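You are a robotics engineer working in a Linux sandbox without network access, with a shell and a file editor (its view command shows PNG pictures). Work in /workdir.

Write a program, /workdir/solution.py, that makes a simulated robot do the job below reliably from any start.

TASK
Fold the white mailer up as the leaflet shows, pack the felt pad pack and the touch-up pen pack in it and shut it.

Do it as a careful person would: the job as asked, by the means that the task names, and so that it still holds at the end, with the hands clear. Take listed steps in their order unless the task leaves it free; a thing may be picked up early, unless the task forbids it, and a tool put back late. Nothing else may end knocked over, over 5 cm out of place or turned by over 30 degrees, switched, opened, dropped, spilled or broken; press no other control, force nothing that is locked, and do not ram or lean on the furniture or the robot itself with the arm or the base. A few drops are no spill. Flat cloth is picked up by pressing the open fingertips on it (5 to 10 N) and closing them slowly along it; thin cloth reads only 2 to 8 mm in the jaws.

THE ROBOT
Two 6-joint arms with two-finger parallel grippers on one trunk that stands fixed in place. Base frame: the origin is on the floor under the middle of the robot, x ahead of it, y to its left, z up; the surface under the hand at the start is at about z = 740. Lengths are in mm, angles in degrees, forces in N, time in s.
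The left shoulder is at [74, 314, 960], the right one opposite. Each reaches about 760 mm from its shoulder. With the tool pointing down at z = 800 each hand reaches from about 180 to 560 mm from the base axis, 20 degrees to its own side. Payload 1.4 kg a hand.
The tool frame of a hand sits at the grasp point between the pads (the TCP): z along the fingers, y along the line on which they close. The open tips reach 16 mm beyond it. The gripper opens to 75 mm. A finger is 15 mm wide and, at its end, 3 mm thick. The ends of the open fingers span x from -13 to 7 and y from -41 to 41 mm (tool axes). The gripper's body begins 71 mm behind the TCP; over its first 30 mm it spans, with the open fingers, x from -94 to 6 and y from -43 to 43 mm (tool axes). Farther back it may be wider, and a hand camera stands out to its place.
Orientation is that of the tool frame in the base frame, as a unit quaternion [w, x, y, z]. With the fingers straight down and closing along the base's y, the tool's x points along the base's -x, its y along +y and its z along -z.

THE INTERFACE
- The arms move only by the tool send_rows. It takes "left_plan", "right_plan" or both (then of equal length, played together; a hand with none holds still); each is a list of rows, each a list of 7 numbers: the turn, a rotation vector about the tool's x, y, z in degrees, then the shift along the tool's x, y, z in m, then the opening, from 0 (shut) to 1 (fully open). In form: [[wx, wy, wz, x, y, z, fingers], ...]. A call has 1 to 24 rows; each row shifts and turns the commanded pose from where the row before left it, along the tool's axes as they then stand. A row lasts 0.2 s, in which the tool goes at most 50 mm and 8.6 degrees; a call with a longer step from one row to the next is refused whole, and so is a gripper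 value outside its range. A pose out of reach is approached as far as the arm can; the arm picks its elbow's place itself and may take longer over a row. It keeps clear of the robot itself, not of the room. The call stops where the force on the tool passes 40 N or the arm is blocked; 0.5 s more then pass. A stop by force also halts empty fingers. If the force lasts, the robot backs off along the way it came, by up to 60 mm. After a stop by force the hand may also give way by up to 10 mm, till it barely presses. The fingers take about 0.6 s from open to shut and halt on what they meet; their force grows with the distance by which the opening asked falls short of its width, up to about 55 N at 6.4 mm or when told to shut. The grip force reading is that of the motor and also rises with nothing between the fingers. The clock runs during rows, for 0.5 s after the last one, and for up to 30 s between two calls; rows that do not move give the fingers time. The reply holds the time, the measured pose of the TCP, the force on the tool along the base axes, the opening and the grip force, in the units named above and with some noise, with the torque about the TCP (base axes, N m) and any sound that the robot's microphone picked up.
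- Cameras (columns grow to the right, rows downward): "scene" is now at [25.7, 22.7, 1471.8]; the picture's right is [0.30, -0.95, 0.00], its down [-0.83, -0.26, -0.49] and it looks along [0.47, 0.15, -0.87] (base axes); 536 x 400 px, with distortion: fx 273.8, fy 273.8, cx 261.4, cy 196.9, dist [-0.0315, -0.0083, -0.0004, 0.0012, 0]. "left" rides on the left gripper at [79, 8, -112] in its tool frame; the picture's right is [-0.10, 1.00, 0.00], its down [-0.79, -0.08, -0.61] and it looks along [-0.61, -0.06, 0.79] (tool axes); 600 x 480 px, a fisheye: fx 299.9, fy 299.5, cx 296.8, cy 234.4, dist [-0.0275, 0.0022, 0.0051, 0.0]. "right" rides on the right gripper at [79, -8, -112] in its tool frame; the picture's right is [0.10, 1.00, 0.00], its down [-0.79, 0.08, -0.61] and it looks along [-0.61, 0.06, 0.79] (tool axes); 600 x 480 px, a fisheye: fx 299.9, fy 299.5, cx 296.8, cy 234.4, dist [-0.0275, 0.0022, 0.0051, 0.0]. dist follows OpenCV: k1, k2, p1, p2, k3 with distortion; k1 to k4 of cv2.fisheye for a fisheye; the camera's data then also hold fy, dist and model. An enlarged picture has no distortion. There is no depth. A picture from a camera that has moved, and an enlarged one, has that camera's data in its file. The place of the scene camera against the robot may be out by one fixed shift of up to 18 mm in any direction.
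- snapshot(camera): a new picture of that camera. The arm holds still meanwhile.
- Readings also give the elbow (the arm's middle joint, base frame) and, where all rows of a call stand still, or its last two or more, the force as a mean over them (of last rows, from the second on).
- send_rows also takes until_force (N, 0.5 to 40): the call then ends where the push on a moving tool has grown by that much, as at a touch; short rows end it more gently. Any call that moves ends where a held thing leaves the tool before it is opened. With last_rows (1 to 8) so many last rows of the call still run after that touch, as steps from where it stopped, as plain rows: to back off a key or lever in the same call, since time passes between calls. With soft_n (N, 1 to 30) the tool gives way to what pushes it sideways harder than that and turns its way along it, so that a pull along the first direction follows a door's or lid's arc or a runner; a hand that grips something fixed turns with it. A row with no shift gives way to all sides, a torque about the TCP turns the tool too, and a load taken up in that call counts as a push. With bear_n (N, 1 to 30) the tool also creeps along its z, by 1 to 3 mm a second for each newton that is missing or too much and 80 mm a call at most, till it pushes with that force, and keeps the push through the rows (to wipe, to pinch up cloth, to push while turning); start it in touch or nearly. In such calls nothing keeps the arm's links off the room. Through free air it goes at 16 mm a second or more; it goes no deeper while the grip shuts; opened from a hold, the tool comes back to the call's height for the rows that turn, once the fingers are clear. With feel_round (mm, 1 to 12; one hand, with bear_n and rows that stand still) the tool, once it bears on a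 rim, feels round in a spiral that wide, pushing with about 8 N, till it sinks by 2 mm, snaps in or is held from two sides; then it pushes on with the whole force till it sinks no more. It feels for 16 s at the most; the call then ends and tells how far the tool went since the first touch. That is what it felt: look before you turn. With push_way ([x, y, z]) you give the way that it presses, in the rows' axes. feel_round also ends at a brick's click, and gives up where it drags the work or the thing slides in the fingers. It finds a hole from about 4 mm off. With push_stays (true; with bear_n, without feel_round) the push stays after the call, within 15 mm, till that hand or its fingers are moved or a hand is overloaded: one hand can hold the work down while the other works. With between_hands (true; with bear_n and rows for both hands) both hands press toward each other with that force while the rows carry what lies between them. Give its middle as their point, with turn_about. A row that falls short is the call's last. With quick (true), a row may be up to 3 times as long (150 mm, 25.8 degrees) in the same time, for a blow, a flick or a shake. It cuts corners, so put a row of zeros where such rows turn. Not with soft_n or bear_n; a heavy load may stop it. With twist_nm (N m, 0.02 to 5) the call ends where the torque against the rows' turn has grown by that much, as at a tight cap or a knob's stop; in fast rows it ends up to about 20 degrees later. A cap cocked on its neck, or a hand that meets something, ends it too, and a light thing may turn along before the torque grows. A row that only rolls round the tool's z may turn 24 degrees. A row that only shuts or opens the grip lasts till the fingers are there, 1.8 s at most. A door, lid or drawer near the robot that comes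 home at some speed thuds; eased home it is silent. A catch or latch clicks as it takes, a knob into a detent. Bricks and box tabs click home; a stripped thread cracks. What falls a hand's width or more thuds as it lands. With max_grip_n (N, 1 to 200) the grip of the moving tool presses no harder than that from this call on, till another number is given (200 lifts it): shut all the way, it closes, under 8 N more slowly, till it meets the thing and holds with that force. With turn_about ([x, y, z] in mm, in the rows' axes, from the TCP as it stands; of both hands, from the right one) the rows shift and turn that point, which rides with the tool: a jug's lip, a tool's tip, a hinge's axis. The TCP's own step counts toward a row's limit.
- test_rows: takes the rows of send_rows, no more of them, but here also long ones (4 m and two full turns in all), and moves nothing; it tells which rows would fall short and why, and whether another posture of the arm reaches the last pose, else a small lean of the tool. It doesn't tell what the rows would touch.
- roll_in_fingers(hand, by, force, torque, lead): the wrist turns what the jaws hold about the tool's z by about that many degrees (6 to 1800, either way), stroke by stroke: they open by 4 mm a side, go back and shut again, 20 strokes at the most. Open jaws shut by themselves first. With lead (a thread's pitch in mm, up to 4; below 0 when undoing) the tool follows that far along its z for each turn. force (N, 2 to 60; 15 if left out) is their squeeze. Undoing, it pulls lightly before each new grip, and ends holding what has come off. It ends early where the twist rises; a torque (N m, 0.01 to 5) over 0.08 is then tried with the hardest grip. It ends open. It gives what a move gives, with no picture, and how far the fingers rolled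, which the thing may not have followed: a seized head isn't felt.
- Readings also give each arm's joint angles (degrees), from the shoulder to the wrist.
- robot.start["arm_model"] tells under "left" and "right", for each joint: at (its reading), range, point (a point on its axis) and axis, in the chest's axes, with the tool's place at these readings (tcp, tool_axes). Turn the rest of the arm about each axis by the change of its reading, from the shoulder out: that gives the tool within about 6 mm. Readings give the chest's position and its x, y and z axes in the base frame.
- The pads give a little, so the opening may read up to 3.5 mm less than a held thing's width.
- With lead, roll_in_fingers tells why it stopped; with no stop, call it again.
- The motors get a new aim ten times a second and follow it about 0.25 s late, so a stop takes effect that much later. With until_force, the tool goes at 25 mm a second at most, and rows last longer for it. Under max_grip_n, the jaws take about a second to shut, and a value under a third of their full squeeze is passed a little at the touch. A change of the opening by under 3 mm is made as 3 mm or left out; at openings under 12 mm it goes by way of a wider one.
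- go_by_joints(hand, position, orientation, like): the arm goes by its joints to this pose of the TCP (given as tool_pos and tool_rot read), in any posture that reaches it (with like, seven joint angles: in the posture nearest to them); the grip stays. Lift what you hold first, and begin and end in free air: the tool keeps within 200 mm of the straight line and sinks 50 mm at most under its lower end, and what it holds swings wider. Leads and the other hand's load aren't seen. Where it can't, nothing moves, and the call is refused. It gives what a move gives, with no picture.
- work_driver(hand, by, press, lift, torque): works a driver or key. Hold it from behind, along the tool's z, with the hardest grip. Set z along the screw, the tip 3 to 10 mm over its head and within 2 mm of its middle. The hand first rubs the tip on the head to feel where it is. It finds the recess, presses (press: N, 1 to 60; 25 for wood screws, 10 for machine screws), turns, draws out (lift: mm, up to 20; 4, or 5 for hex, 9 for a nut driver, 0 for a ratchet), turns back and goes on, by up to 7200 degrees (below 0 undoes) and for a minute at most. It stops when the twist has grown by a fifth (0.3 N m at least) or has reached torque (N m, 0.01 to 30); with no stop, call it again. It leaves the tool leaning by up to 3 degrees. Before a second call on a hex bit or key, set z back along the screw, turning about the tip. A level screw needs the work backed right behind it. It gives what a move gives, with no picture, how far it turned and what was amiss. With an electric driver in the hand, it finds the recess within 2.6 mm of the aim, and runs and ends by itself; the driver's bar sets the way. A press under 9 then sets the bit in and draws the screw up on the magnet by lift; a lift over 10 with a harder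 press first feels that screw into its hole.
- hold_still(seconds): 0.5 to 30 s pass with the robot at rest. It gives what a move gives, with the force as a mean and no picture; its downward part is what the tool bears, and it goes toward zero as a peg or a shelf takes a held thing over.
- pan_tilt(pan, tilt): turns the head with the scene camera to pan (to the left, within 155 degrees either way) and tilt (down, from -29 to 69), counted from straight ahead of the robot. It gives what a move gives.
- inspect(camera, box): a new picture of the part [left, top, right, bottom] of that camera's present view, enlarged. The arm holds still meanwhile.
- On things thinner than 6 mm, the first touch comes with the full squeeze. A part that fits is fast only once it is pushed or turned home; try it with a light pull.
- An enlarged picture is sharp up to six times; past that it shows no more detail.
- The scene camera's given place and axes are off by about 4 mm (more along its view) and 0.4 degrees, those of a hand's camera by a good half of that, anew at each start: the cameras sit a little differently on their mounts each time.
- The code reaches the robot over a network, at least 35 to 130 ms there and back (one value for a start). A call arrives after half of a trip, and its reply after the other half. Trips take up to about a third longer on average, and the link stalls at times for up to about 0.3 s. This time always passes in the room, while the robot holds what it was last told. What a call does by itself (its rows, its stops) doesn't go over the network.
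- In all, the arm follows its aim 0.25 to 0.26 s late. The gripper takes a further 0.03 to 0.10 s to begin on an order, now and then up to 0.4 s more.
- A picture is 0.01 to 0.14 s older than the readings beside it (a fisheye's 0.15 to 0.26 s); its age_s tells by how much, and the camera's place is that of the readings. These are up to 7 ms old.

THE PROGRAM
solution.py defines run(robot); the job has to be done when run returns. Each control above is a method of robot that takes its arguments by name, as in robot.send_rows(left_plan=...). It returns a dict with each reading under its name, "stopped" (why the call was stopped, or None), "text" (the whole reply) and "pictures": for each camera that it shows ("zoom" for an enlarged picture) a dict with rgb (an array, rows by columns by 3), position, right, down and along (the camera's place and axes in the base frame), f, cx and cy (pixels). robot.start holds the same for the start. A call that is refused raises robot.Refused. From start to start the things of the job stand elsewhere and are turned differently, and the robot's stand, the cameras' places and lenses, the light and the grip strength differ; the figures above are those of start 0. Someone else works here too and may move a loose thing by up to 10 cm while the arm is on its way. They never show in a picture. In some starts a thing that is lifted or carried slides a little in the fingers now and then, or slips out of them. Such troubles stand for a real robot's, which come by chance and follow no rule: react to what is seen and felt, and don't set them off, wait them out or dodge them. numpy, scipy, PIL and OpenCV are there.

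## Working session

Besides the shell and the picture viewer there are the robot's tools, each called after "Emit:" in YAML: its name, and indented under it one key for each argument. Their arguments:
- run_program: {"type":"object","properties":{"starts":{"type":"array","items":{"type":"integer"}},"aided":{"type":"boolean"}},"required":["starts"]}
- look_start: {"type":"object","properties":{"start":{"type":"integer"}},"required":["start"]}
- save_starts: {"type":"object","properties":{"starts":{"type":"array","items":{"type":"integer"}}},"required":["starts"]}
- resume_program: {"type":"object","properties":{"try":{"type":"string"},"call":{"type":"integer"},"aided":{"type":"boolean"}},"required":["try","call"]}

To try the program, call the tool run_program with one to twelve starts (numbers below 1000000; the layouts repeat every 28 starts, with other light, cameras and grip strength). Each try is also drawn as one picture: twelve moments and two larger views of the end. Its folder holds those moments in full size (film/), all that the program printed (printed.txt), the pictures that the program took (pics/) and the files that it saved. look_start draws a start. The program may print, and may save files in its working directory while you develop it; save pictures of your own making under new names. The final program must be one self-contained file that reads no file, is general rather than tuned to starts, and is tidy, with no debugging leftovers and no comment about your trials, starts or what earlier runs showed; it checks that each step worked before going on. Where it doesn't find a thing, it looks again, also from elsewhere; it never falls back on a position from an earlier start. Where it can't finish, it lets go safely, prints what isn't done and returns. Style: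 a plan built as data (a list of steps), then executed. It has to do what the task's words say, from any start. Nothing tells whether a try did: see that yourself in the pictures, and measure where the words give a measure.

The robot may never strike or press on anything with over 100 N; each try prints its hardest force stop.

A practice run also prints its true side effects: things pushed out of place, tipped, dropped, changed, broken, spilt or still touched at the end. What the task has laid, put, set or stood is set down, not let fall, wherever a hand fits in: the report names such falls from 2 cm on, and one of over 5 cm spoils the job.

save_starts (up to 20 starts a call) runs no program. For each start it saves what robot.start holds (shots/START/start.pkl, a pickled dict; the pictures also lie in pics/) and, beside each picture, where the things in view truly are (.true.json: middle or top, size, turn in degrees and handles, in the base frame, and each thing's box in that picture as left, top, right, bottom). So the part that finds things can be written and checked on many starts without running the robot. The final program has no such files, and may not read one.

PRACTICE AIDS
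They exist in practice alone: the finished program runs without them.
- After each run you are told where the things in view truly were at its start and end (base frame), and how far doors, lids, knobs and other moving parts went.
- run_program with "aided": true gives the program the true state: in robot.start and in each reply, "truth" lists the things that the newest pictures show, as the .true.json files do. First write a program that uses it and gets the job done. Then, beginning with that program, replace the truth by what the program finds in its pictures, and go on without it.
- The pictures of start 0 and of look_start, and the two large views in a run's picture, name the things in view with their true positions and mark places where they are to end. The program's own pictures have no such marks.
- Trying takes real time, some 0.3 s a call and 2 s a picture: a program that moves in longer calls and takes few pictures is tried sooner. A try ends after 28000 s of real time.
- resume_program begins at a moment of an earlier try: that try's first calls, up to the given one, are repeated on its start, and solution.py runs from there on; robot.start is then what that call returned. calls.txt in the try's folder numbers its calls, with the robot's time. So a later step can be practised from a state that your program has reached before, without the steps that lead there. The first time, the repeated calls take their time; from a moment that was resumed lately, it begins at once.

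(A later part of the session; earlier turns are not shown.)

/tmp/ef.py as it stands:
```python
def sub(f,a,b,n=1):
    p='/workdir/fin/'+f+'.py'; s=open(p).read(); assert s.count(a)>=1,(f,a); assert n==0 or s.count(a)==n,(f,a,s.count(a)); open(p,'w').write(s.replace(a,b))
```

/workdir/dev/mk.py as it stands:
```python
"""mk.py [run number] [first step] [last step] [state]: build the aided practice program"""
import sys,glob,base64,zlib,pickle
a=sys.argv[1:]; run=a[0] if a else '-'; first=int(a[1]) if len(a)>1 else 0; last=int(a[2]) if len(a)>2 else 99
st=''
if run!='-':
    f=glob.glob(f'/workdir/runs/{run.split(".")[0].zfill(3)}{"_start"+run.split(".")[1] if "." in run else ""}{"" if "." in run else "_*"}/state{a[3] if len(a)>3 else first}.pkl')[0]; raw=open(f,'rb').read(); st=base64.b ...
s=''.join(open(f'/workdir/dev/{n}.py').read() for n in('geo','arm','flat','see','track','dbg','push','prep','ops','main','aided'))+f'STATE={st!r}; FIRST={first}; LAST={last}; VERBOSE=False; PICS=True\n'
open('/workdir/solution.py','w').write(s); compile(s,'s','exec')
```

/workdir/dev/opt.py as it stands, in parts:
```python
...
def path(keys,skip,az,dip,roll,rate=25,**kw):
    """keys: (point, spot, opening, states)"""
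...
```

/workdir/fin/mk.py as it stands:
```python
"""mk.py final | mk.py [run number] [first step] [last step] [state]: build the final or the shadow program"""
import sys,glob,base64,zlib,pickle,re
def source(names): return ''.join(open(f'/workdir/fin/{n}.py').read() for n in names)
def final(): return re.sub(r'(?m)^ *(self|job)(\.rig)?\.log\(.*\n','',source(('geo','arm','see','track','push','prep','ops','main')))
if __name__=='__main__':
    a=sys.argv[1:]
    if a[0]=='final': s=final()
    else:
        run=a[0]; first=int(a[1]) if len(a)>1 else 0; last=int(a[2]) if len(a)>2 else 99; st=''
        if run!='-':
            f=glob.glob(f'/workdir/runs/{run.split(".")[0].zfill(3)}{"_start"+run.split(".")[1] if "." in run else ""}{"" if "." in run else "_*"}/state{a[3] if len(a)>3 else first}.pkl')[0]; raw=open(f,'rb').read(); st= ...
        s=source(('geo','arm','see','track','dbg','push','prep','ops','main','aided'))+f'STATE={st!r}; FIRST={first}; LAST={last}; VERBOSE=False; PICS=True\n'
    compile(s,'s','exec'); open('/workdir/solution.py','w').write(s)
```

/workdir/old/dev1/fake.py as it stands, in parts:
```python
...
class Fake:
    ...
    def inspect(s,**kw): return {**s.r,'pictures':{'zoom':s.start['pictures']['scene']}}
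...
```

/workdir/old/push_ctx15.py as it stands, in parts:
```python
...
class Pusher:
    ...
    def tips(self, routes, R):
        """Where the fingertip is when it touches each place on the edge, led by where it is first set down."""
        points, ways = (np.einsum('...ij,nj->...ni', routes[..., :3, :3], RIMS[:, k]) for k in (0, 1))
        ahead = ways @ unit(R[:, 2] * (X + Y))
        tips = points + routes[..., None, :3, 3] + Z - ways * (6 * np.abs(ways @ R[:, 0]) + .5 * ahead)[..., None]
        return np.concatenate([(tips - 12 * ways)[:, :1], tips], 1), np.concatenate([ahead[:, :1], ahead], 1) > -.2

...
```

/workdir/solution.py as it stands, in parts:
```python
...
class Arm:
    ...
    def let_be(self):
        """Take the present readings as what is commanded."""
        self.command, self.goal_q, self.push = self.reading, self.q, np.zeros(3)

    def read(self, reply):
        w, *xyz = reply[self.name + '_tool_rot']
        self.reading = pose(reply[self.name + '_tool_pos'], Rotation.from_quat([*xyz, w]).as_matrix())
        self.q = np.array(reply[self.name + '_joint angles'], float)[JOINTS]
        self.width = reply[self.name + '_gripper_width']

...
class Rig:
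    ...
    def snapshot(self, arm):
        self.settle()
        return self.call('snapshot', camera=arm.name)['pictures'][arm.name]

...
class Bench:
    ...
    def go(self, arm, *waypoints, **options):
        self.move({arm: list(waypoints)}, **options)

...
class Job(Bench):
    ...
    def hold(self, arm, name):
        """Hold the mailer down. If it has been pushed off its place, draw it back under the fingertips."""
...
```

```bash
cd /workdir; cat > /tmp/t2.py <<'E'
import glob,re
for f in sorted(glob.glob('/workdir/runs/*_start*/log.txt')):
    n=int(f.split('/')[-2][:3])
    if n<92: continue
    st={}; out=None
    for l in open(f):
        if l.startswith('=='):
            if out: print(out)
            out=f"{f.split('/')[-2]} {l.split()[3][0]} t{l.split()[7]}" if 'roll the' in l else None; continue
        m=re.match(r'\s+\d+ (\w+)[^:]*: (.*)\| (.*)',l)
        if m and 'look' not in l:
            st.update(dict(re.findall(r'(\w+)=(-?\d+)',m.group(2))))
            if out:
                s=out.split()[1]; w=re.findall(r'w(\d+)',m.group(3))
                if m.group(1) in('up',): out+=f" F{st.get('front')} B{st.get('back')} e{st.get(s+'fe')},{st.get(s+'be')}"
                if m.group(1) in('over','down','pinch','pull','push'): out+=f" {m.group(1)[:3]}:{st.get(s+'t')}/{st.get(s+'i')}w{w[-1] if w else ''}"
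E
python /tmp/t2.py | cut -c1-200 | grep -v "109_start18 r t[1-5]"
```

```text
092_start2 r t0 F88 B89 e97,97 ove:80/16w50 dow:99/54w27 pin:95/66w21 pul:70/110w9 pus:73/107w9 pus:81/99w9
092_start2 l t0 F88 B89 e90,90 ove:86/12w52 dow:99/55w27 pin:70/110w9 pul:61/119w9 pus:67/113w9 pus:82/99w9
092_start7 r t0 F88 B88 e97,97 ove:74/16w52 dow:98/55w26 pin:98/62w21 pul:69/111w9 pus:73/107w9 pus:82/99w9
092_start7 l t0 F88 B88 e91,90 ove:76/14w52 dow:99/53w26 pin:92/70w20 pul:69/111w9 pus:82/98w9
092_start8 r t0 F87 B87 e97,97 ove:76/12w52 dow:98/56w25 pin:97/64w20 pul:69/111w9 pus:77/103w9 pus:83/98w9
092_start8 l t0 F88 B88 e91,90 ove:79/12w52 dow:98/54w27 pin:96/65w21 pul:69/111w9 pus:79/102w9 pus:81/99w9
092_start9 r t0 F86 B87 e96,96 ove:75/12w50 dow:98/51w27 pin:96/63w20 pul:69/111w9 pus:76/104w9 pus:83/97w9
092_start9 l t0 F88 B88 e90,89 ove:80/15w52 dow:98/56w27 pin:94/68w21 pul:70/110w9 pus:80/100w9
093_start10 r t0 F87 B88 e96,95 ove:77/13w52 dow:98/58w25 pin:90/73w19 pul:69/111w9 pus:70/110w9 pus:76/104w9 pus:81/100w9
093_start10 l t0 F88 B88 e90,90 ove:75/11w52 dow:98/51w27 pin:96/65w19 pul:69/111w9 pus:73/107w9 pus:81/100w9
093_start12 r t0 F86 B89 e96,96 ove:75/12w52 dow:99/53w26 pin:98/61w20 pul:70/102w12 pul:72/108w9 pus:73/107w9 pus:81/100w9
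093_start12 l t0 F88 B89 e90,91 ove:79/11w52 dow:98/53w27 pin:96/64w20 pul:72/100w13 pul:72/108w9 pus:80/100w9
093_start13 r t0 F86 B88 e96,96 ove:76/11w52 dow:98/52w28 pin:96/65w20 pul:70/110w9 pus:79/101w9 pus:86/95w9
093_start13 l t0 F88 B88 e90,91 ove:79/12w52 dow:98/54w27 pin:97/64w20 pul:70/110w9 pus:80/100w9
100_start13 r t0 F86 B88 e96,96 ove:74/12w52 dow:98/52w26 pin:97/64w20 pul:69/111w9 pus:76/104w9 pus:84/96w9
103_start13 r t0 F86 B88 e97,96 ove:74/60w50 dow:91/71w27 pin:50/37w2 pul:47/37w2 pus:47/37w2 pus:47/37w2 pus:47/37w3
103_start13 r t1 F86 B88 e88,96 ove:48/37w52 dow:48/37w29 pin:48/37w2 pul:47/37w2 pus:47/37w2 pus:47/37w2 pus:47/37w2
103_start13 r t2 F86 B87 e88,97 ove:48/37w52 dow:48/37w27 pin:48/37w2 pul:47/37w2 pus:47/37w2 pus:47/37w2 pus:47/37w2
103_start13 r t3 F86 B87 e88,97 ove:48/37w50 dow:48/37w27 pin:48/37w2 pul:47/37w2 pus:47/37w2 pus:47/37w2 pus:47/37w2
103_start13 r t4 F86 B87 e88,97 ove:48/37w53 dow:48/37w27 pin:48/37w2 pul:47/37w2 pus:47/37w2 pus:47/37w2 pus:47/37w2
104_start13 r t0 F86 B88 e97,96 ove:22/23w50 dow:22/23w27 pin:22/23w2 pul:22/23w2 pus:22/23w2 pus:22/23w2 pus:22/23w2
104_start13 r t1 F86 B87 e88,96 ove:40/23w51 dow:40/23w27 pin:40/23w2 pul:40/23w2 pus:40/23w2 pus:40/23w2 pus:40/23w2
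104_start13 r t2 F86 B87 e88,96 ove:42/23w51 dow:42/23w27 pin:42/23w2 pul:42/23w2 pus:42/23w2 pus:42/23w2 pus:42/23w2
104_start13 r t3 F86 B86 e88,96 ove:43/23w51 dow:43/23w27 pin:43/23w2 pul:43/23w2 pus:43/23w2 pus:43/23w2 pus:43/23w2
104_start13 r t4 F86 B87 e89,97 ove:45/24w51 dow:45/24w27 pin:45/24w2 pul:45/24w2 pus:45/24w2 pus:45/24w2 pus:45/24w2
105_start13 r t0 F86 B88 e96,96 ove:50/47w51 dow:84/67w27 pin:72/99w14 pul:60/119w9 pus:62/118w9 pus:76/104w9 pus:81/99w9
106_start31 r t0 F88 B88 e97,97 ove:75/17w51 dow:99/53w27 pin:98/61w21 pul:70/110w9 pus:74/107w9 pus:81/99w9
106_start31 l t0 F88 B88 e90,90 ove:80/10w51 dow:98/52w27 pin:96/65w20 pul:70/110w9 pus:71/109w9 pus:78/102w9 pus:81/99w9
106_start35 r t0 F87 B87 e96,96 ove:73/17w52 dow:98/53w27 pin:97/64w20 pul:69/111w9 pus:74/106w9 pus:82/98w9
106_start35 l t0 F88 B89 e90,90 ove:80/10w51 dow:99/53w27 pin:96/65w20 pul:70/110w9 pus:80/100w9
106_start39 r t0 F88 B87 e96,96 ove:79/10w51 dow:98/54w27 pin:96/64w20 pul:70/110w9 pus:81/100w9
106_start39 l t0 F88 B88 e90,90 ove:78/10w51 dow:98/56w27 pin:90/73w19 pul:70/110w9 pus:82/98w9
106_start41 r t0 F86 B88 e96,96 ove:77/10w52 dow:98/52w27 pin:97/64w20 pul:69/111w9 pus:78/102w9 pus:85/96w9
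106_start41 l t0 F88 B89 e90,91 ove:80/10w51 dow:99/53w27 pin:98/63w20 pul:69/110w9 pus:80/100w9
109_start18 r t0 F86 B70 e96,96 ove:41/53w51 dow:53/97w27 pin:49/112w19 pul:48/115w17 pul:47/114w16 pul:46/114w15 pul:46/114w15 pus:47/114w15 pus:49/115w14 pus:53/117w12 pus:54/123w9
109_start21 r t0 F87 B88 e96,96 ove:74/14w52 dow:98/52w27 pin:97/64w20 pul:69/111w9 pus:79/101w9 pus:82/98w9
109_start21 l t0 F88 B89 e90,90 ove:77/11w51 dow:99/52w26 pin:97/64w20 pul:69/111w9 pus:78/103w9 pus:81/99w9
```

```bash
cd /workdir; awk '/square the front/{p=1} /lift the left/{p=0} p' runs/109_start21/log.txt | cut -c1-150; sed -n '266,320p' runs/108_start21/calls.txt | awk '{printf "%s:%s%s ",$1,$2,($4=="send_rows"?"":"("substr($4,1,4)")")}'; cat dev/psim.py | cut -c1-250
```

```text
== square the front wall try 0 (16) call 279
  285 pinched: back=70 lfe=91 @444,14,741 y-2 | l[-31  87  40]w2
  287 pressed: front=92 lfe=90 @444,14,742 | l[-21  87  30]w2
  291 look [439.9  18.8] -1.7 q0.92 front=87 back=69 lw=2
== square the back wall try 0 (17) call 291
  294 pinched: front=87 lbe=90 @443,11,742 | l[35 86 42]w2
  296 pressed: back=93 @443,11,741 | l[18 86 29]w2
  300 look [440.8  16.2] -2.1 q0.90 front=87 back=88
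== lift the right flap try 0 (18) call 300
  302 held: back=88 @444,12,741 | l[-10  27  -1]w0
  303 look [440.4  15.5] -2.1 q0.91 front=88 back=88 ri=4
  308 touch tip [ -34.2 -209.    -3.4] F[-0. -5. 12.]:  | r[ -29 -174   11]w75
  313 edge tip [ -32.5 -206.6   10.1] F[-1. -7. -0.]: ri=3 ro=3 rt=4 | r[ -27 -172   24]w75
  315 lifted tip [ -33.6 -167.9   55.2] F[-2. -7. 13.]: ri=18 rt=54 | r[ -28 -133   68]w75
  318 look [440.3  15.6] -2.2 q0.90 front=88 back=87 lid=2 rt=15 ri=10 ro=4
== roll the right flap over try 0 (19) call 318
  320 under: ri=7 ro=4 rt=33 | r[  -7 -163    5]w0
  321 26: ri=5 ro=24 rt=31 | r[  -5 -149   29]w0
  323 up: ro=88 rt=26 @445,13,741 | r[ -4 -93  57]w0
  325 open: ri=8 ro=91 rt=36 | r[ -5 -81  68]w48
  327 over: ri=14 rt=74 | r[ -5 -78  56]w52
  329 down: front=88 rbe=93 rfe=93 ri=52 ro=90 rt=98 | r[ -2 -78  27]w27
  330 pinch: rbe=89 rfe=89 ri=64 ro=89 rt=97 | r[ -2 -80  27]w20
  331 rock: ri=94 rt=76 @444,13,741 | r[ -2 -85  29]w15
  332 pull: rbe=90 rfe=90 ri=111 ro=90 rt=69 | r[ -3 -86  30]w9
  333 push: ri=101 rt=79 | r[ -5 -89  25]w9
    334 {'heard': 'click'} None
  334 push: ri=98 rt=82 | r[ -9 -91  21]w9
  340 look [440.2  16.9] -2.7 q0.87 front=89 back=88 lid=2 ro=90 rt=81 ri=98
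266:649.2 267:651.6 268:653.6 269:656.4 270:661.0 271:664.2 272:667.8(hold) 273:671.0 274:673.9 275:674.0(insp) 276:682.6 277:687.2 278:691.0 279:694.5(hold) 280:698.0 281:700.8 282:700.8(insp) 283:709.4 284:712.0 285:712.1(insp) 286:723.0 287:724.4 288:726.6 289:728.4 290:729.7 291:731.7 292:732.7 293:733.7 294:734.6 295:735.6 296:738.6 297:742.8 298:746.0 299:748.0 300:748.0(insp) 301:758.8 302:760.6 303:763.0 304:766.0 305:768.6 306:770.8 307:773.3 308:776.0 309:777.5 310:779.5 311:781.0 312:782.6 313:784.0 314:786.0 315:788.6 316:789.5 317:790.5 318:793.3 319:793.4(insp) 320:807.3 """psim.py first last [x:code]: the pusher against a quasi-static model of the blank"""
import sys,pickle,time,numpy as np,cv2
opt=lambda k,d:([v[2:] for v in sys.argv[1:] if v[:2]==k+':']+[d])[0]
src=''.join(open(f'/workdir/dev/{n}.py').read() for n in('geo','arm','flat','see','track','push','prep'))
for r in [v[2:] for v in sys.argv if v[:2]=='r:']:
    a,b=r.split('=>'); assert a in src,a; src=src.replace(a,b)
exec(src)
np.set_printoptions(precision=0,suppress=True,linewidth=170)
LAY=[(430,108,20,310,643,-119),(536,90,-128,298,628,-191),(459,115,-117,244,589,-134),(493,-23,0,260,547,-257),(325,6,114,198,532,-170),(442,63,112,302,586,-191),(451,-29,6,302,640,-148),
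(500,93,-148,310,658,-113),(369,-83,20,260,542,-209),(407,14,124,260,598,-134),(417,124,-113,198,544,-107),(437,23,26,242,595,-116),(402,39,-20,246,487,-182),(462,65,11,268,601,-77)]
m=np.zeros((700,700),'u1')
for p in PANELS.values(): cv2.fillPoly(m,[((p[3]+300)[:,::-1]*16).round().astype('i4')],1,shift=4)
m=cv2.morphologyEx(m,cv2.MORPH_CLOSE,np.ones((5,5)))
SD=cv2.GaussianBlur(cv2.distanceTransform(1-m,2,5)-cv2.distanceTransform(m,2,5),(0,0),1); GX,GY=np.gradient(SD)
MU=float(opt('m',.25)); V=opt('v',0)
def simulate(B,paths,rng):
    P={a:np.array([at(T,END) for T in p])+[*rng.normal(0,1.5,2),0] for a,p in paths.items()}
    for a in P: P[a][1:]-=unit(P[a][-1]-P[a][-2]+1e-9)*1.5
    off=[a for a in P if SD[tuple(np.clip(at(inv(B),P[a][0])[:2]+300,0,699).astype(int))]<2]
    for k in range(1,len(next(iter(P.values())))):
        for t in np.arange(6):
            C=[]
            for a in P:
                if a in off: continue
                p=at(inv(B),P[a][k-1]+(P[a][k]-P[a][k-1])*t/6); v=B[:3,:3].T@(P[a][k]-P[a][k-1])/6; i=tuple(np.clip(p[:2]+300,0,699).round().astype(int))
                n=-unit(np.array([GX[i],GY[i],1e-9])); d=SD[i]-4
                if d<-9: return B
                if d<3:
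                    c=p+n*SD[i]-HUB*X; tt=np.cross(Z,n); J=[np.array([f[0],f[1],np.cross(c,f)[2]/GYRATION]) for f in(n,tt)]; C.append((J,v@n-d*(1 if d>0 else .5),v@tt,[0,0]))
            w=np.zeros(3)
            for _ in range(25 if C else 0):
                for J,vn,vt,l in C:
                    new=np.clip(l[0]+(vn-J[0]@w)/(J[0]@J[0]),0,30); w+=J[0]*(new-l[0]); l[0]=new
                    new=np.clip(l[1]+(vt-J[1]@w)/(J[1]@J[1]),-MU*l[0],MU*l[0]); w+=J[1]*(new-l[1]); l[1]=new
            B=B@pose(HUB*X)@on_table(*w[:2],np.degrees(w[2]/GYRATION),0)@pose(-HUB*X)
    return B
class Robot: start=pickle.load(open('/workdir/shots/6/start.pkl','rb'))
a=[int(v) for v in sys.argv[1:] if ':' not in v]; out=[]
for case in range(a[0],a[1]):
    rng=np.random.default_rng(case); x,y,yaw,edge,lx,ly=LAY[case%14]
    job=Bench(Robot); job.edge,job.leaflet=edge,np.array([lx,ly],float); job.true=on_table(x,y,yaw)
    while case>=14:
        job.true=on_table(edge+rng.uniform(110,245),rng.uniform(-85,125),rng.uniform(-180,180))
        if off_leaflet(job.leaflet,at(job.true,EDGE_POINT))>25 and at(job.true,EDGE_POINT)[:,0].min()>edge-75: break
    job.choose_place(); px,py=job.place[:2,3]; E=at(job.true,EDGE_POINT)[:,1]
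    job.packs={'felt pad pack':on_table(px-20,-min(max(405-py,-E.min()+65),485),40,748),'pen pack':on_table(px-20,min(max(py+405,E.max()+65),485),70,748)}
    n=[0]; worst=[99]
    def find(): job.box=slid(job.true,[*rng.normal(0,.5,2),0])
    def shove(paths):
        n[0]+=1; job.true=simulate(job.true,paths,rng); worst[0]=min(worst[0],off_leaflet(job.leaflet,at(job.true,EDGE_POINT)))
        if V: print('  ',*[at(inv(job.box)@p[1],END)[:2] for p in paths.values()],len(paths[job.left])-2,'->',job.true[:2,3],round(heading(job.true)))
    job.find_blank,job.shove=find,shove; job.travel=job.move=lambda *a,**k:0; job.sight=lambda a:True; t=time.time(); ok=''
    if V: print(job.true[:2,3],round(heading(job.true)),'place',job.place[:2,3],'edge',edge,'leaflet',job.leaflet)
    for job.tries in range(4):
        try: job.slide_blank(); break
        except Trouble as e: ok+='F'+str(e)[11:14]
    out.append(n[0]); print(f'{case}:{n[0]}{ok}'+(f'(leaf {worst[0]:.0f})' if worst[0]<10 else ''),end=' ',flush=True)
print('| mean %.1f'%np.mean(out))
```

```bash
cd /workdir; cat > fin/probe.py <<'E'
def run(robot):
    r=robot.inspect(camera='scene',box=[200,130,360,250]); robot.snapshot(camera='right')
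    print(' '.join(f"{''.join(w[0] for w in t['name'].split()[2:])}={t['now']:.0f}" for t in r['truth'] if 'now' in t and abs(t['now'])>2),[(t['centre'],t['yaw']) for t in r['truth'] if t['name']=='white mailer'])
    s=robot.start; print({k:s[k] for k in s if k.startswith('right_') and k[6:] in('tool_pos','force','gripper_width','grasp_force') or k in('heard','stopped')})
E
cp fin/probe.py solution.py
```

```text
(no output)
```

Emit:
resume_program:
  try: "108_start21"
  call: 308
  aided: true

```text
start 21: the program ran to its end; ended at 776 s after 2 calls; force stops 0; side effects: ck box is still touched; ck box right side is still touched; ck box right inner is still touched; picture: runs/110_start21/film.png
truly, at the start (base frame, mm): white mailer middle [483.0, 26.0, 741.0], turned -57.0 degrees; felt pad pack middle [442.0, -244.0, 748.0], turned -95.0 degrees; white mailer inside top [486.0, 28.0, 743.0], turned -57.0 degrees; touch-up pen pack middle [494.0, 345.0, 748.0], turned -14.0 degrees; white mailer front wall middle [416.0, -18.0, 741.0], turned to 0.0 degrees (shut 90.0, open 0.0); white mailer right front ear middle [479.0, -111.0, 741.0], turned to -0.0 degrees (shut 90.0, open 0.0); white mailer left front ear middle [355.0, 77.0, 741.0], turned to -0.0 degrees (shut 90.0, open 0.0); white mailer left inner wall middle [381.0, 182.0, 741.0], turned to -0.0 degrees (shut 90.0, open 0.0); white mailer left wall top middle [398.0, 155.0, 741.0], turned to -0.0 degrees (shut 90.0, open 0.0); white mailer left outer wall middle [416.0, 128.0, 741.0], turned to -0.0 degrees (shut 90.0, open 0.0); white mailer right outer wall middle [550.0, -77.0, 741.0], turned to -0.0 degrees (shut 90.0, open 0.0); white mailer left back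 ear middle [488.0, 163.0, 741.0], turned to 0.0 degrees (shut 90.0, open 0.0); white mailer right wall top middle [568.0, -104.0, 741.0], turned to -0.0 degrees (shut 90.0, open 0.0); white mailer right inner wall middle [585.0, -130.0, 741.0], turned to -0.0 degrees (shut 90.0, open 0.0); white mailer back wall middle [551.0, 70.0, 741.0], turned to -0.0 degrees (shut 90.0, open 0.0); white mailer left lid wing middle [560.0, 200.0, 741.0], turned to 0.0 degrees (shut 90.0, open 0.0)
truly, at the end (base frame, mm): white mailer middle [450.0, 24.0, 741.0], turned -92.0 degrees; felt pad pack middle [409.0, -377.0, 748.0], turned -94.0 degrees; white mailer inside top [454.0, 24.0, 743.0], turned -92.0 degrees; touch-up pen pack middle [406.0, 350.0, 748.0], turned -15.0 degrees; white mailer right inner wall middle [447.0, -62.0, 776.0], turned to 125.8 degrees (shut 90.0, open 0.0); white mailer right outer wall middle [447.0, -69.0, 771.0], turned to 90.5 degrees (shut 90.0, open 0.0); white mailer right front ear middle [417.0, -65.0, 770.0], turned to 90.0 degrees (shut 90.0, open 0.0); white mailer right wall top middle [447.0, -66.0, 802.0], turned to 49.0 degrees (shut 90.0, open 0.0); white mailer right back ear middle [478.0, -67.0, 770.0], turned to 90.0 degrees (shut 90.0, open 0.0); white mailer front wall middle [398.0, 26.0, 770.0], turned to 87.8 degrees (shut 90.0, open 0.0); white mailer left front ear middle [423.0, 114.0, 770.0], turned to 90.6 degrees (shut 90.0, open 0.0); white mailer back wall middle [503.0, 22.0, 771.0], turned to 86.8 degrees (shut 90.0, open 0.0); white mailer left back ear middle [484.0, 112.0, 770.0], turned to 90.9 degrees (shut 90.0, open 0.0); white mailer left outer wall middle [455.0, 146.0, 742.0], turned to 0.5 degrees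 (shut 90.0, open 0.0); white mailer right lid wing middle [503.0, -81.0, 850.0], turned to 0.2 degrees (shut 90.0, open 0.0); white mailer lid middle [507.0, 22.0, 849.0], turned to 0.8 degrees (shut 90.0, open 0.0)
truly, parts that move: white mailer front wall turns from 90 (shut) to 0 (open) degrees: 0 at the start, 0 to 146.7 on the way, 87.8 at the end; white mailer right front ear turns from 90 (shut) to 0 (open) degrees: -0 at the start, -27.9 to 172 on the way, 90 at the end; white mailer left front ear turns from 90 (shut) to 0 (open) degrees: -0 at the start, -27.9 to 170.2 on the way, 90.6 at the end; white mailer left inner wall turns from 90 (shut) to 0 (open) degrees: -0 at the start, -0 to -0 on the way, -0 at the end; white mailer left wall top turns from 90 (shut) to 0 (open) degrees: -0 at the start, -0 to -0 on the way, -0 at the end; white mailer left outer wall turns from 90 (shut) to 0 (open) degrees: -0 at the start, -0 to 0.7 on the way, 0.5 at the end; white mailer right outer wall turns from 90 (shut) to 0 (open) degrees: -0 at the start, -0.7 to 90.6 on the way, 90.5 at the end; white mailer left back ear turns from 90 (shut) to 0 (open) degrees: 0 at the start, -25 to 170.8 on the way, 90.9 at the end
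riw=126 row=90 rfe=90 rwt=48 rbe=90 fw=88 lfe=91 bw=87 lbe=91 [([450.0, 24.0, 741.0], -92.0)]
{'stopped': None, 'right_tool_pos': [433.6, -63.3, 777.2], 'right_force': [-1.9, -1.3, -0.8], 'right_gripper_width': 11.2, 'right_grasp_force': 21.1}
```

Emit:
resume_program:
  try: "108_start21"
  call: 313
  aided: true

```text
start 21: the program ran to its end; ended at 784 s after 2 calls; force stops 0; side effects: ck box is still touched; ck box right side is still touched; ck box right inner is still touched; picture: runs/111_start21/film.png
truly, at the start (base frame, mm): white mailer middle [483.0, 26.0, 741.0], turned -57.0 degrees; felt pad pack middle [442.0, -244.0, 748.0], turned -95.0 degrees; white mailer inside top [486.0, 28.0, 743.0], turned -57.0 degrees; touch-up pen pack middle [494.0, 345.0, 748.0], turned -14.0 degrees; white mailer front wall middle [416.0, -18.0, 741.0], turned to 0.0 degrees (shut 90.0, open 0.0); white mailer right front ear middle [479.0, -111.0, 741.0], turned to -0.0 degrees (shut 90.0, open 0.0); white mailer left front ear middle [355.0, 77.0, 741.0], turned to -0.0 degrees (shut 90.0, open 0.0); white mailer left inner wall middle [381.0, 182.0, 741.0], turned to -0.0 degrees (shut 90.0, open 0.0); white mailer left wall top middle [398.0, 155.0, 741.0], turned to -0.0 degrees (shut 90.0, open 0.0); white mailer left outer wall middle [416.0, 128.0, 741.0], turned to -0.0 degrees (shut 90.0, open 0.0); white mailer right outer wall middle [550.0, -77.0, 741.0], turned to -0.0 degrees (shut 90.0, open 0.0); white mailer left back ear middle [488.0, 163.0, 741.0], turned to 0.0 degrees (shut 90.0, open 0.0); white mailer right wall top middle [568.0, -104.0, 741.0], turned to -0.0 degrees (shut 90.0, open 0.0); white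 mailer right inner wall middle [585.0, -130.0, 741.0], turned to -0.0 degrees (shut 90.0, open 0.0); white mailer back wall middle [551.0, 70.0, 741.0], turned to -0.0 degrees (shut 90.0, open 0.0); white mailer left lid wing middle [560.0, 200.0, 741.0], turned to 0.0 degrees (shut 90.0, open 0.0)
truly, at the end (base frame, mm): white mailer middle [450.0, 23.0, 741.0], turned -92.0 degrees; felt pad pack middle [409.0, -377.0, 748.0], turned -94.0 degrees; white mailer inside top [454.0, 23.0, 743.0], turned -92.0 degrees; touch-up pen pack middle [406.0, 350.0, 748.0], turned -15.0 degrees; white mailer right inner wall middle [446.0, -64.0, 775.0], turned to 118.5 degrees (shut 90.0, open 0.0); white mailer right outer wall middle [446.0, -70.0, 771.0], turned to 90.4 degrees (shut 90.0, open 0.0); white mailer right front ear middle [416.0, -65.0, 770.0], turned to 89.9 degrees (shut 90.0, open 0.0); white mailer right wall top middle [446.0, -66.0, 801.0], turned to 61.2 degrees (shut 90.0, open 0.0); white mailer front wall middle [397.0, 26.0, 770.0], turned to 87.8 degrees (shut 90.0, open 0.0); white mailer left front ear middle [423.0, 114.0, 770.0], turned to 90.6 degrees (shut 90.0, open 0.0); white mailer back wall middle [503.0, 21.0, 771.0], turned to 86.9 degrees (shut 90.0, open 0.0); white mailer left back ear middle [484.0, 111.0, 770.0], turned to 90.9 degrees (shut 90.0, open 0.0); white mailer left outer wall middle [455.0, 146.0, 742.0], turned to 0.5 degrees (shut 90.0, open 0.0); white mailer right lid wing middle [502.0, -82.0, 850.0], turned to 0.2 degrees (shut 90.0, open 0.0); white mailer lid middle [506.0, 21.0, 849.0], turned to 0.8 degrees (shut 90.0, open 0.0); white mailer left wall top middle [456.0, 178.0, 742.0], turned to -0.0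 degrees (shut 90.0, open 0.0)
truly, parts that move: white mailer front wall turns from 90 (shut) to 0 (open) degrees: 0 at the start, 0 to 87.8 on the way, 87.8 at the end; white mailer right front ear turns from 90 (shut) to 0 (open) degrees: -0 at the start, -0 to 90 on the way, 89.9 at the end; white mailer left front ear turns from 90 (shut) to 0 (open) degrees: -0 at the start, -0 to 90.6 on the way, 90.6 at the end; white mailer left inner wall turns from 90 (shut) to 0 (open) degrees: -0 at the start, -0 to -0 on the way, -0 at the end; white mailer left wall top turns from 90 (shut) to 0 (open) degrees: -0 at the start, -0 to -0 on the way, -0 at the end; white mailer left outer wall turns from 90 (shut) to 0 (open) degrees: -0 at the start, -0 to 0.5 on the way, 0.5 at the end; white mailer right outer wall turns from 90 (shut) to 0 (open) degrees: -0 at the start, -0 to 90.5 on the way, 90.4 at the end; white mailer left back ear turns from 90 (shut) to 0 (open) degrees: 0 at the start, 0 to 90.9 on the way, 90.9 at the end
riw=118 row=90 rfe=90 rwt=61 fw=88 lfe=91 bw=87 lbe=91 [([450.0, 23.0, 741.0], -92.0)]
{'stopped': None, 'right_tool_pos': [425.1, -70.6, 766.9], 'right_force': [1.1, 2.8, 25.5], 'right_gripper_width': 8.6, 'right_grasp_force': 21.5}
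```

```bash
cd /workdir
cat > fin/ex.py <<'E'
"""ex.py run.start step last 'code': shadow build that takes the calibration from another try and re-reads the arms"""
import sys,subprocess
subprocess.run([sys.executable,'/workdir/fin/mk.py',*sys.argv[1:4]])
s=open('/workdir/solution.py').read()
s=s.replace("    JOB=job\n","    JOB=job\n    for a in job.rig.arms.values(): a.read(robot.start); a.let_be()\n    "+sys.argv[4]+"\n")
open('/workdir/solution.py','w').write(s)
E
cat > /tmp/t3.py <<'E'
import glob,re
for f in sorted(glob.glob('/workdir/runs/*_start*/log.txt')):
    n=int(f.split('/')[-2][:3])
    if n<92: continue
    st={}; s='r'; o=''
    for l in open(f):
        if l.startswith('==') and 'flap' in l: s=l.split()[3][0]; t=l.split()[-4]
        m=re.match(r'\s+\d+ (\w+)([^:]*): (.*)\| (.*)',l)
        if m and 'look' not in l:
            st.update(dict(re.findall(r'(\w+)=(-?\d+)',m.group(3))))
            if m.group(1)=='lifted': o+=f" {s}{t} {st.get(s+'t')}/{st.get(s+'i')}@{','.join(str(abs(round(float(v)))) for v in re.findall(r'-?[\d.]+',m.group(2))[1:3])}"
    if o: print(f.split('/')[-2],o)
E
python /tmp/t3.py
cat > /tmp/e5.py <<'E'
import sys; sys.path.insert(0,'/tmp')
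from ef import sub
sub('ops','''        for force in (16, 24, 30, 34):
            self.go(arm, tips(88, 22, 0, force=(0, -force)), rest=3)
''','''        for lean, force, grip in ((0, 16, 25), (0, 24, 25), (-8, 20, 45), (-14, 24, 45), (0, 28, 45), (-20, 28, 45)):
            self.go(arm, tips(88, 22, lean, force=(0, -force)), rest=3, max_grip_n=grip)
''')
E
python /tmp/e5.py; python fin/ex.py 109.21 19 20 "job.right.astray=True; job.rig.anchor(job.right); job.step=19; job.look(); job.place=job.box; globals().update(TRIES=1)"
```

```text
101_start13  r0 32/9@149,56
102_start13  r0 50/51@143,59
105_start13  l0 33/11@158,52
106_start31  r0 44/21@175,53 l0 54/12@163,53
106_start35  r0 52/21@169,55 l0 46/13@159,51
106_start39  r0 4/3@152,56 r1 52/13@157,53 l0 54/12@159,54
106_start41  r0 59/15@164,56 l0 42/13@160,50
109_start18  r2 35/51@157,57
109_start21  r0 54/18@168,55 l0 44/13@160,54
109_start21 call 318
```

Emit:
resume_program:
  try: "108_start21"
  call: 300
  aided: true

```text
start 21: the program ran to its end; ended at 792 s after 25 calls; force stops 0; side effects: ck box is still touched; picture: runs/112_start21/film.png
truly, at the start (base frame, mm): white mailer middle [483.0, 26.0, 741.0], turned -57.0 degrees; felt pad pack middle [442.0, -244.0, 748.0], turned -95.0 degrees; white mailer inside top [486.0, 28.0, 743.0], turned -57.0 degrees; touch-up pen pack middle [494.0, 345.0, 748.0], turned -14.0 degrees; white mailer front wall middle [416.0, -18.0, 741.0], turned to 0.0 degrees (shut 90.0, open 0.0); white mailer right front ear middle [479.0, -111.0, 741.0], turned to -0.0 degrees (shut 90.0, open 0.0); white mailer left front ear middle [355.0, 77.0, 741.0], turned to -0.0 degrees (shut 90.0, open 0.0); white mailer left inner wall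 middle [381.0, 182.0, 741.0], turned to -0.0 degrees (shut 90.0, open 0.0); white mailer left wall top middle [398.0, 155.0, 741.0], turned to -0.0 degrees (shut 90.0, open 0.0); white mailer left outer wall middle [416.0, 128.0, 741.0], turned to -0.0 degrees (shut 90.0, open 0.0); white mailer right outer wall middle [550.0, -77.0, 741.0], turned to -0.0 degrees (shut 90.0, open 0.0); white mailer left back ear middle [488.0, 163.0, 741.0], turned to 0.0 degrees (shut 90.0, open 0.0); white mailer right wall top middle [568.0, -104.0, 741.0], turned to -0.0 degrees (shut 90.0, open 0.0); white mailer right inner wall middle [585.0, -130.0, 741.0], turned to -0.0 degrees (shut 90.0, open 0.0); white mailer back wall middle [551.0, 70.0, 741.0], turned to -0.0 degrees (shut 90.0, open 0.0); white mailer left lid wing middle [560.0, 200.0, 741.0], turned to 0.0 degrees (shut 90.0, open 0.0)
truly, at the end (base frame, mm): white mailer middle [449.0, 21.0, 741.0], turned -93.0 degrees; felt pad pack middle [409.0, -377.0, 748.0], turned -94.0 degrees; white mailer inside top [453.0, 21.0, 743.0], turned -93.0 degrees; touch-up pen pack middle [406.0, 350.0, 748.0], turned -15.0 degrees; white mailer front wall middle [397.0, 23.0, 770.0], turned to 88.5 degrees (shut 90.0, open 0.0); white mailer left front ear middle [423.0, 112.0, 770.0], turned to 90.6 degrees (shut 90.0, open 0.0); white mailer back wall middle [501.0, 19.0, 771.0], turned to 88.4 degrees (shut 90.0, open 0.0); white mailer left back ear middle [483.0, 109.0, 770.0], turned to 90.9 degrees (shut 90.0, open 0.0); white mailer left outer wall middle [455.0, 143.0, 742.0], turned to 0.5 degrees (shut 90.0, open 0.0); white mailer lid middle [503.0, 19.0, 849.0], turned to 0.8 degrees (shut 90.0, open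 0.0); white mailer right inner wall middle [445.0, -65.0, 773.0], turned to 102.4 degrees (shut 90.0, open 0.0); white mailer right front ear middle [415.0, -68.0, 770.0], turned to 89.6 degrees (shut 90.0, open 0.0); white mailer left wall top middle [456.0, 176.0, 742.0], turned to -0.0 degrees (shut 90.0, open 0.0); white mailer right outer wall middle [445.0, -72.0, 771.0], turned to 89.7 degrees (shut 90.0, open 0.0); white mailer right back ear middle [475.0, -70.0, 770.0], turned to 89.6 degrees (shut 90.0, open 0.0); white mailer right wall top middle [445.0, -69.0, 800.0], turned to 76.7 degrees (shut 90.0, open 0.0)
truly, parts that move: white mailer front wall turns from 90 (shut) to 0 (open) degrees: 0 at the start, 0 to 146.7 on the way, 88.5 at the end; white mailer right front ear turns from 90 (shut) to 0 (open) degrees: -0 at the start, -27.9 to 172 on the way, 89.6 at the end; white mailer left front ear turns from 90 (shut) to 0 (open) degrees: -0 at the start, -27.9 to 170.2 on the way, 90.6 at the end; white mailer left inner wall turns from 90 (shut) to 0 (open) degrees: -0 at the start, -0 to -0 on the way, -0 at the end; white mailer left wall top turns from 90 (shut) to 0 (open) degrees: -0 at the start, -0 to -0 on the way, -0 at the end; white mailer left outer wall turns from 90 (shut) to 0 (open) degrees: -0 at the start, -0 to 0.7 on the way, 0.5 at the end; white mailer right outer wall turns from 90 (shut) to 0 (open) degrees: -0 at the start, -0.7 to 90.5 on the way, 89.7 at the end; white mailer left back ear turns from 90 (shut) to 0 (open) degrees: 0 at the start, -25 to 170.8 on the way, 90.9 at the end
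end call 343 looks off: 0 back=88 front=88 rfe=90 rbe=90 lbe=91 ro=90 rt=77 ri=102 lfe=91
```

```bash
cd /workdir; cut -c1-150 $(ls -d runs/*_start* | sort | tail -1)/log.txt
```

```text
  320 look [444.4  23.1] -3.0 q0.91 front=88 back=87 rt=45 ri=2
== roll the right flap over try 0 (19) call 320
  322 under: back=88 front=88 lbe=91 lfe=91 rbe=96 rfe=96 ri=42 rt=7 @448,19,741 y-3 t0 | r[  -7 -162    4]w0
  323 26: ro=25 rt=8 | r[  -4 -150   27]w0
  325 up: back=87 ro=85 rt=7 @449,21,741 | r[ -3 -96  52]w0
  327 open: ri=46 ro=88 rt=8 | r[ -4 -81  68]w48
  329 over: ri=85 ro=90 rt=16 | r[ -4 -79  54]w51
  331 down: rbe=90 rfe=90 ri=135 | r[ -2 -77  25]w27
  332 pinch: ri=129 rt=40 | r[ -2 -83  25]w13
  333 pull: back=88 ri=125 rt=52 | r[ -1 -84  26]w10
  334 push: ri=121 rt=59 | r[ -4 -88  21]w9
  335 push: ri=119 rt=60 | r[ -6 -90  18]w9
  336 push: ri=112 rt=68 | r[ -6 -86  20]w11
    337 {'heard': 'click'} None
  337 push: ri=99 rt=82 | r[ -6 -86  19]w14
  343 look [445.8  25.8] -2.6 q0.89 front=89 back=87 lid=2 ro=90 rt=81 ri=98
```

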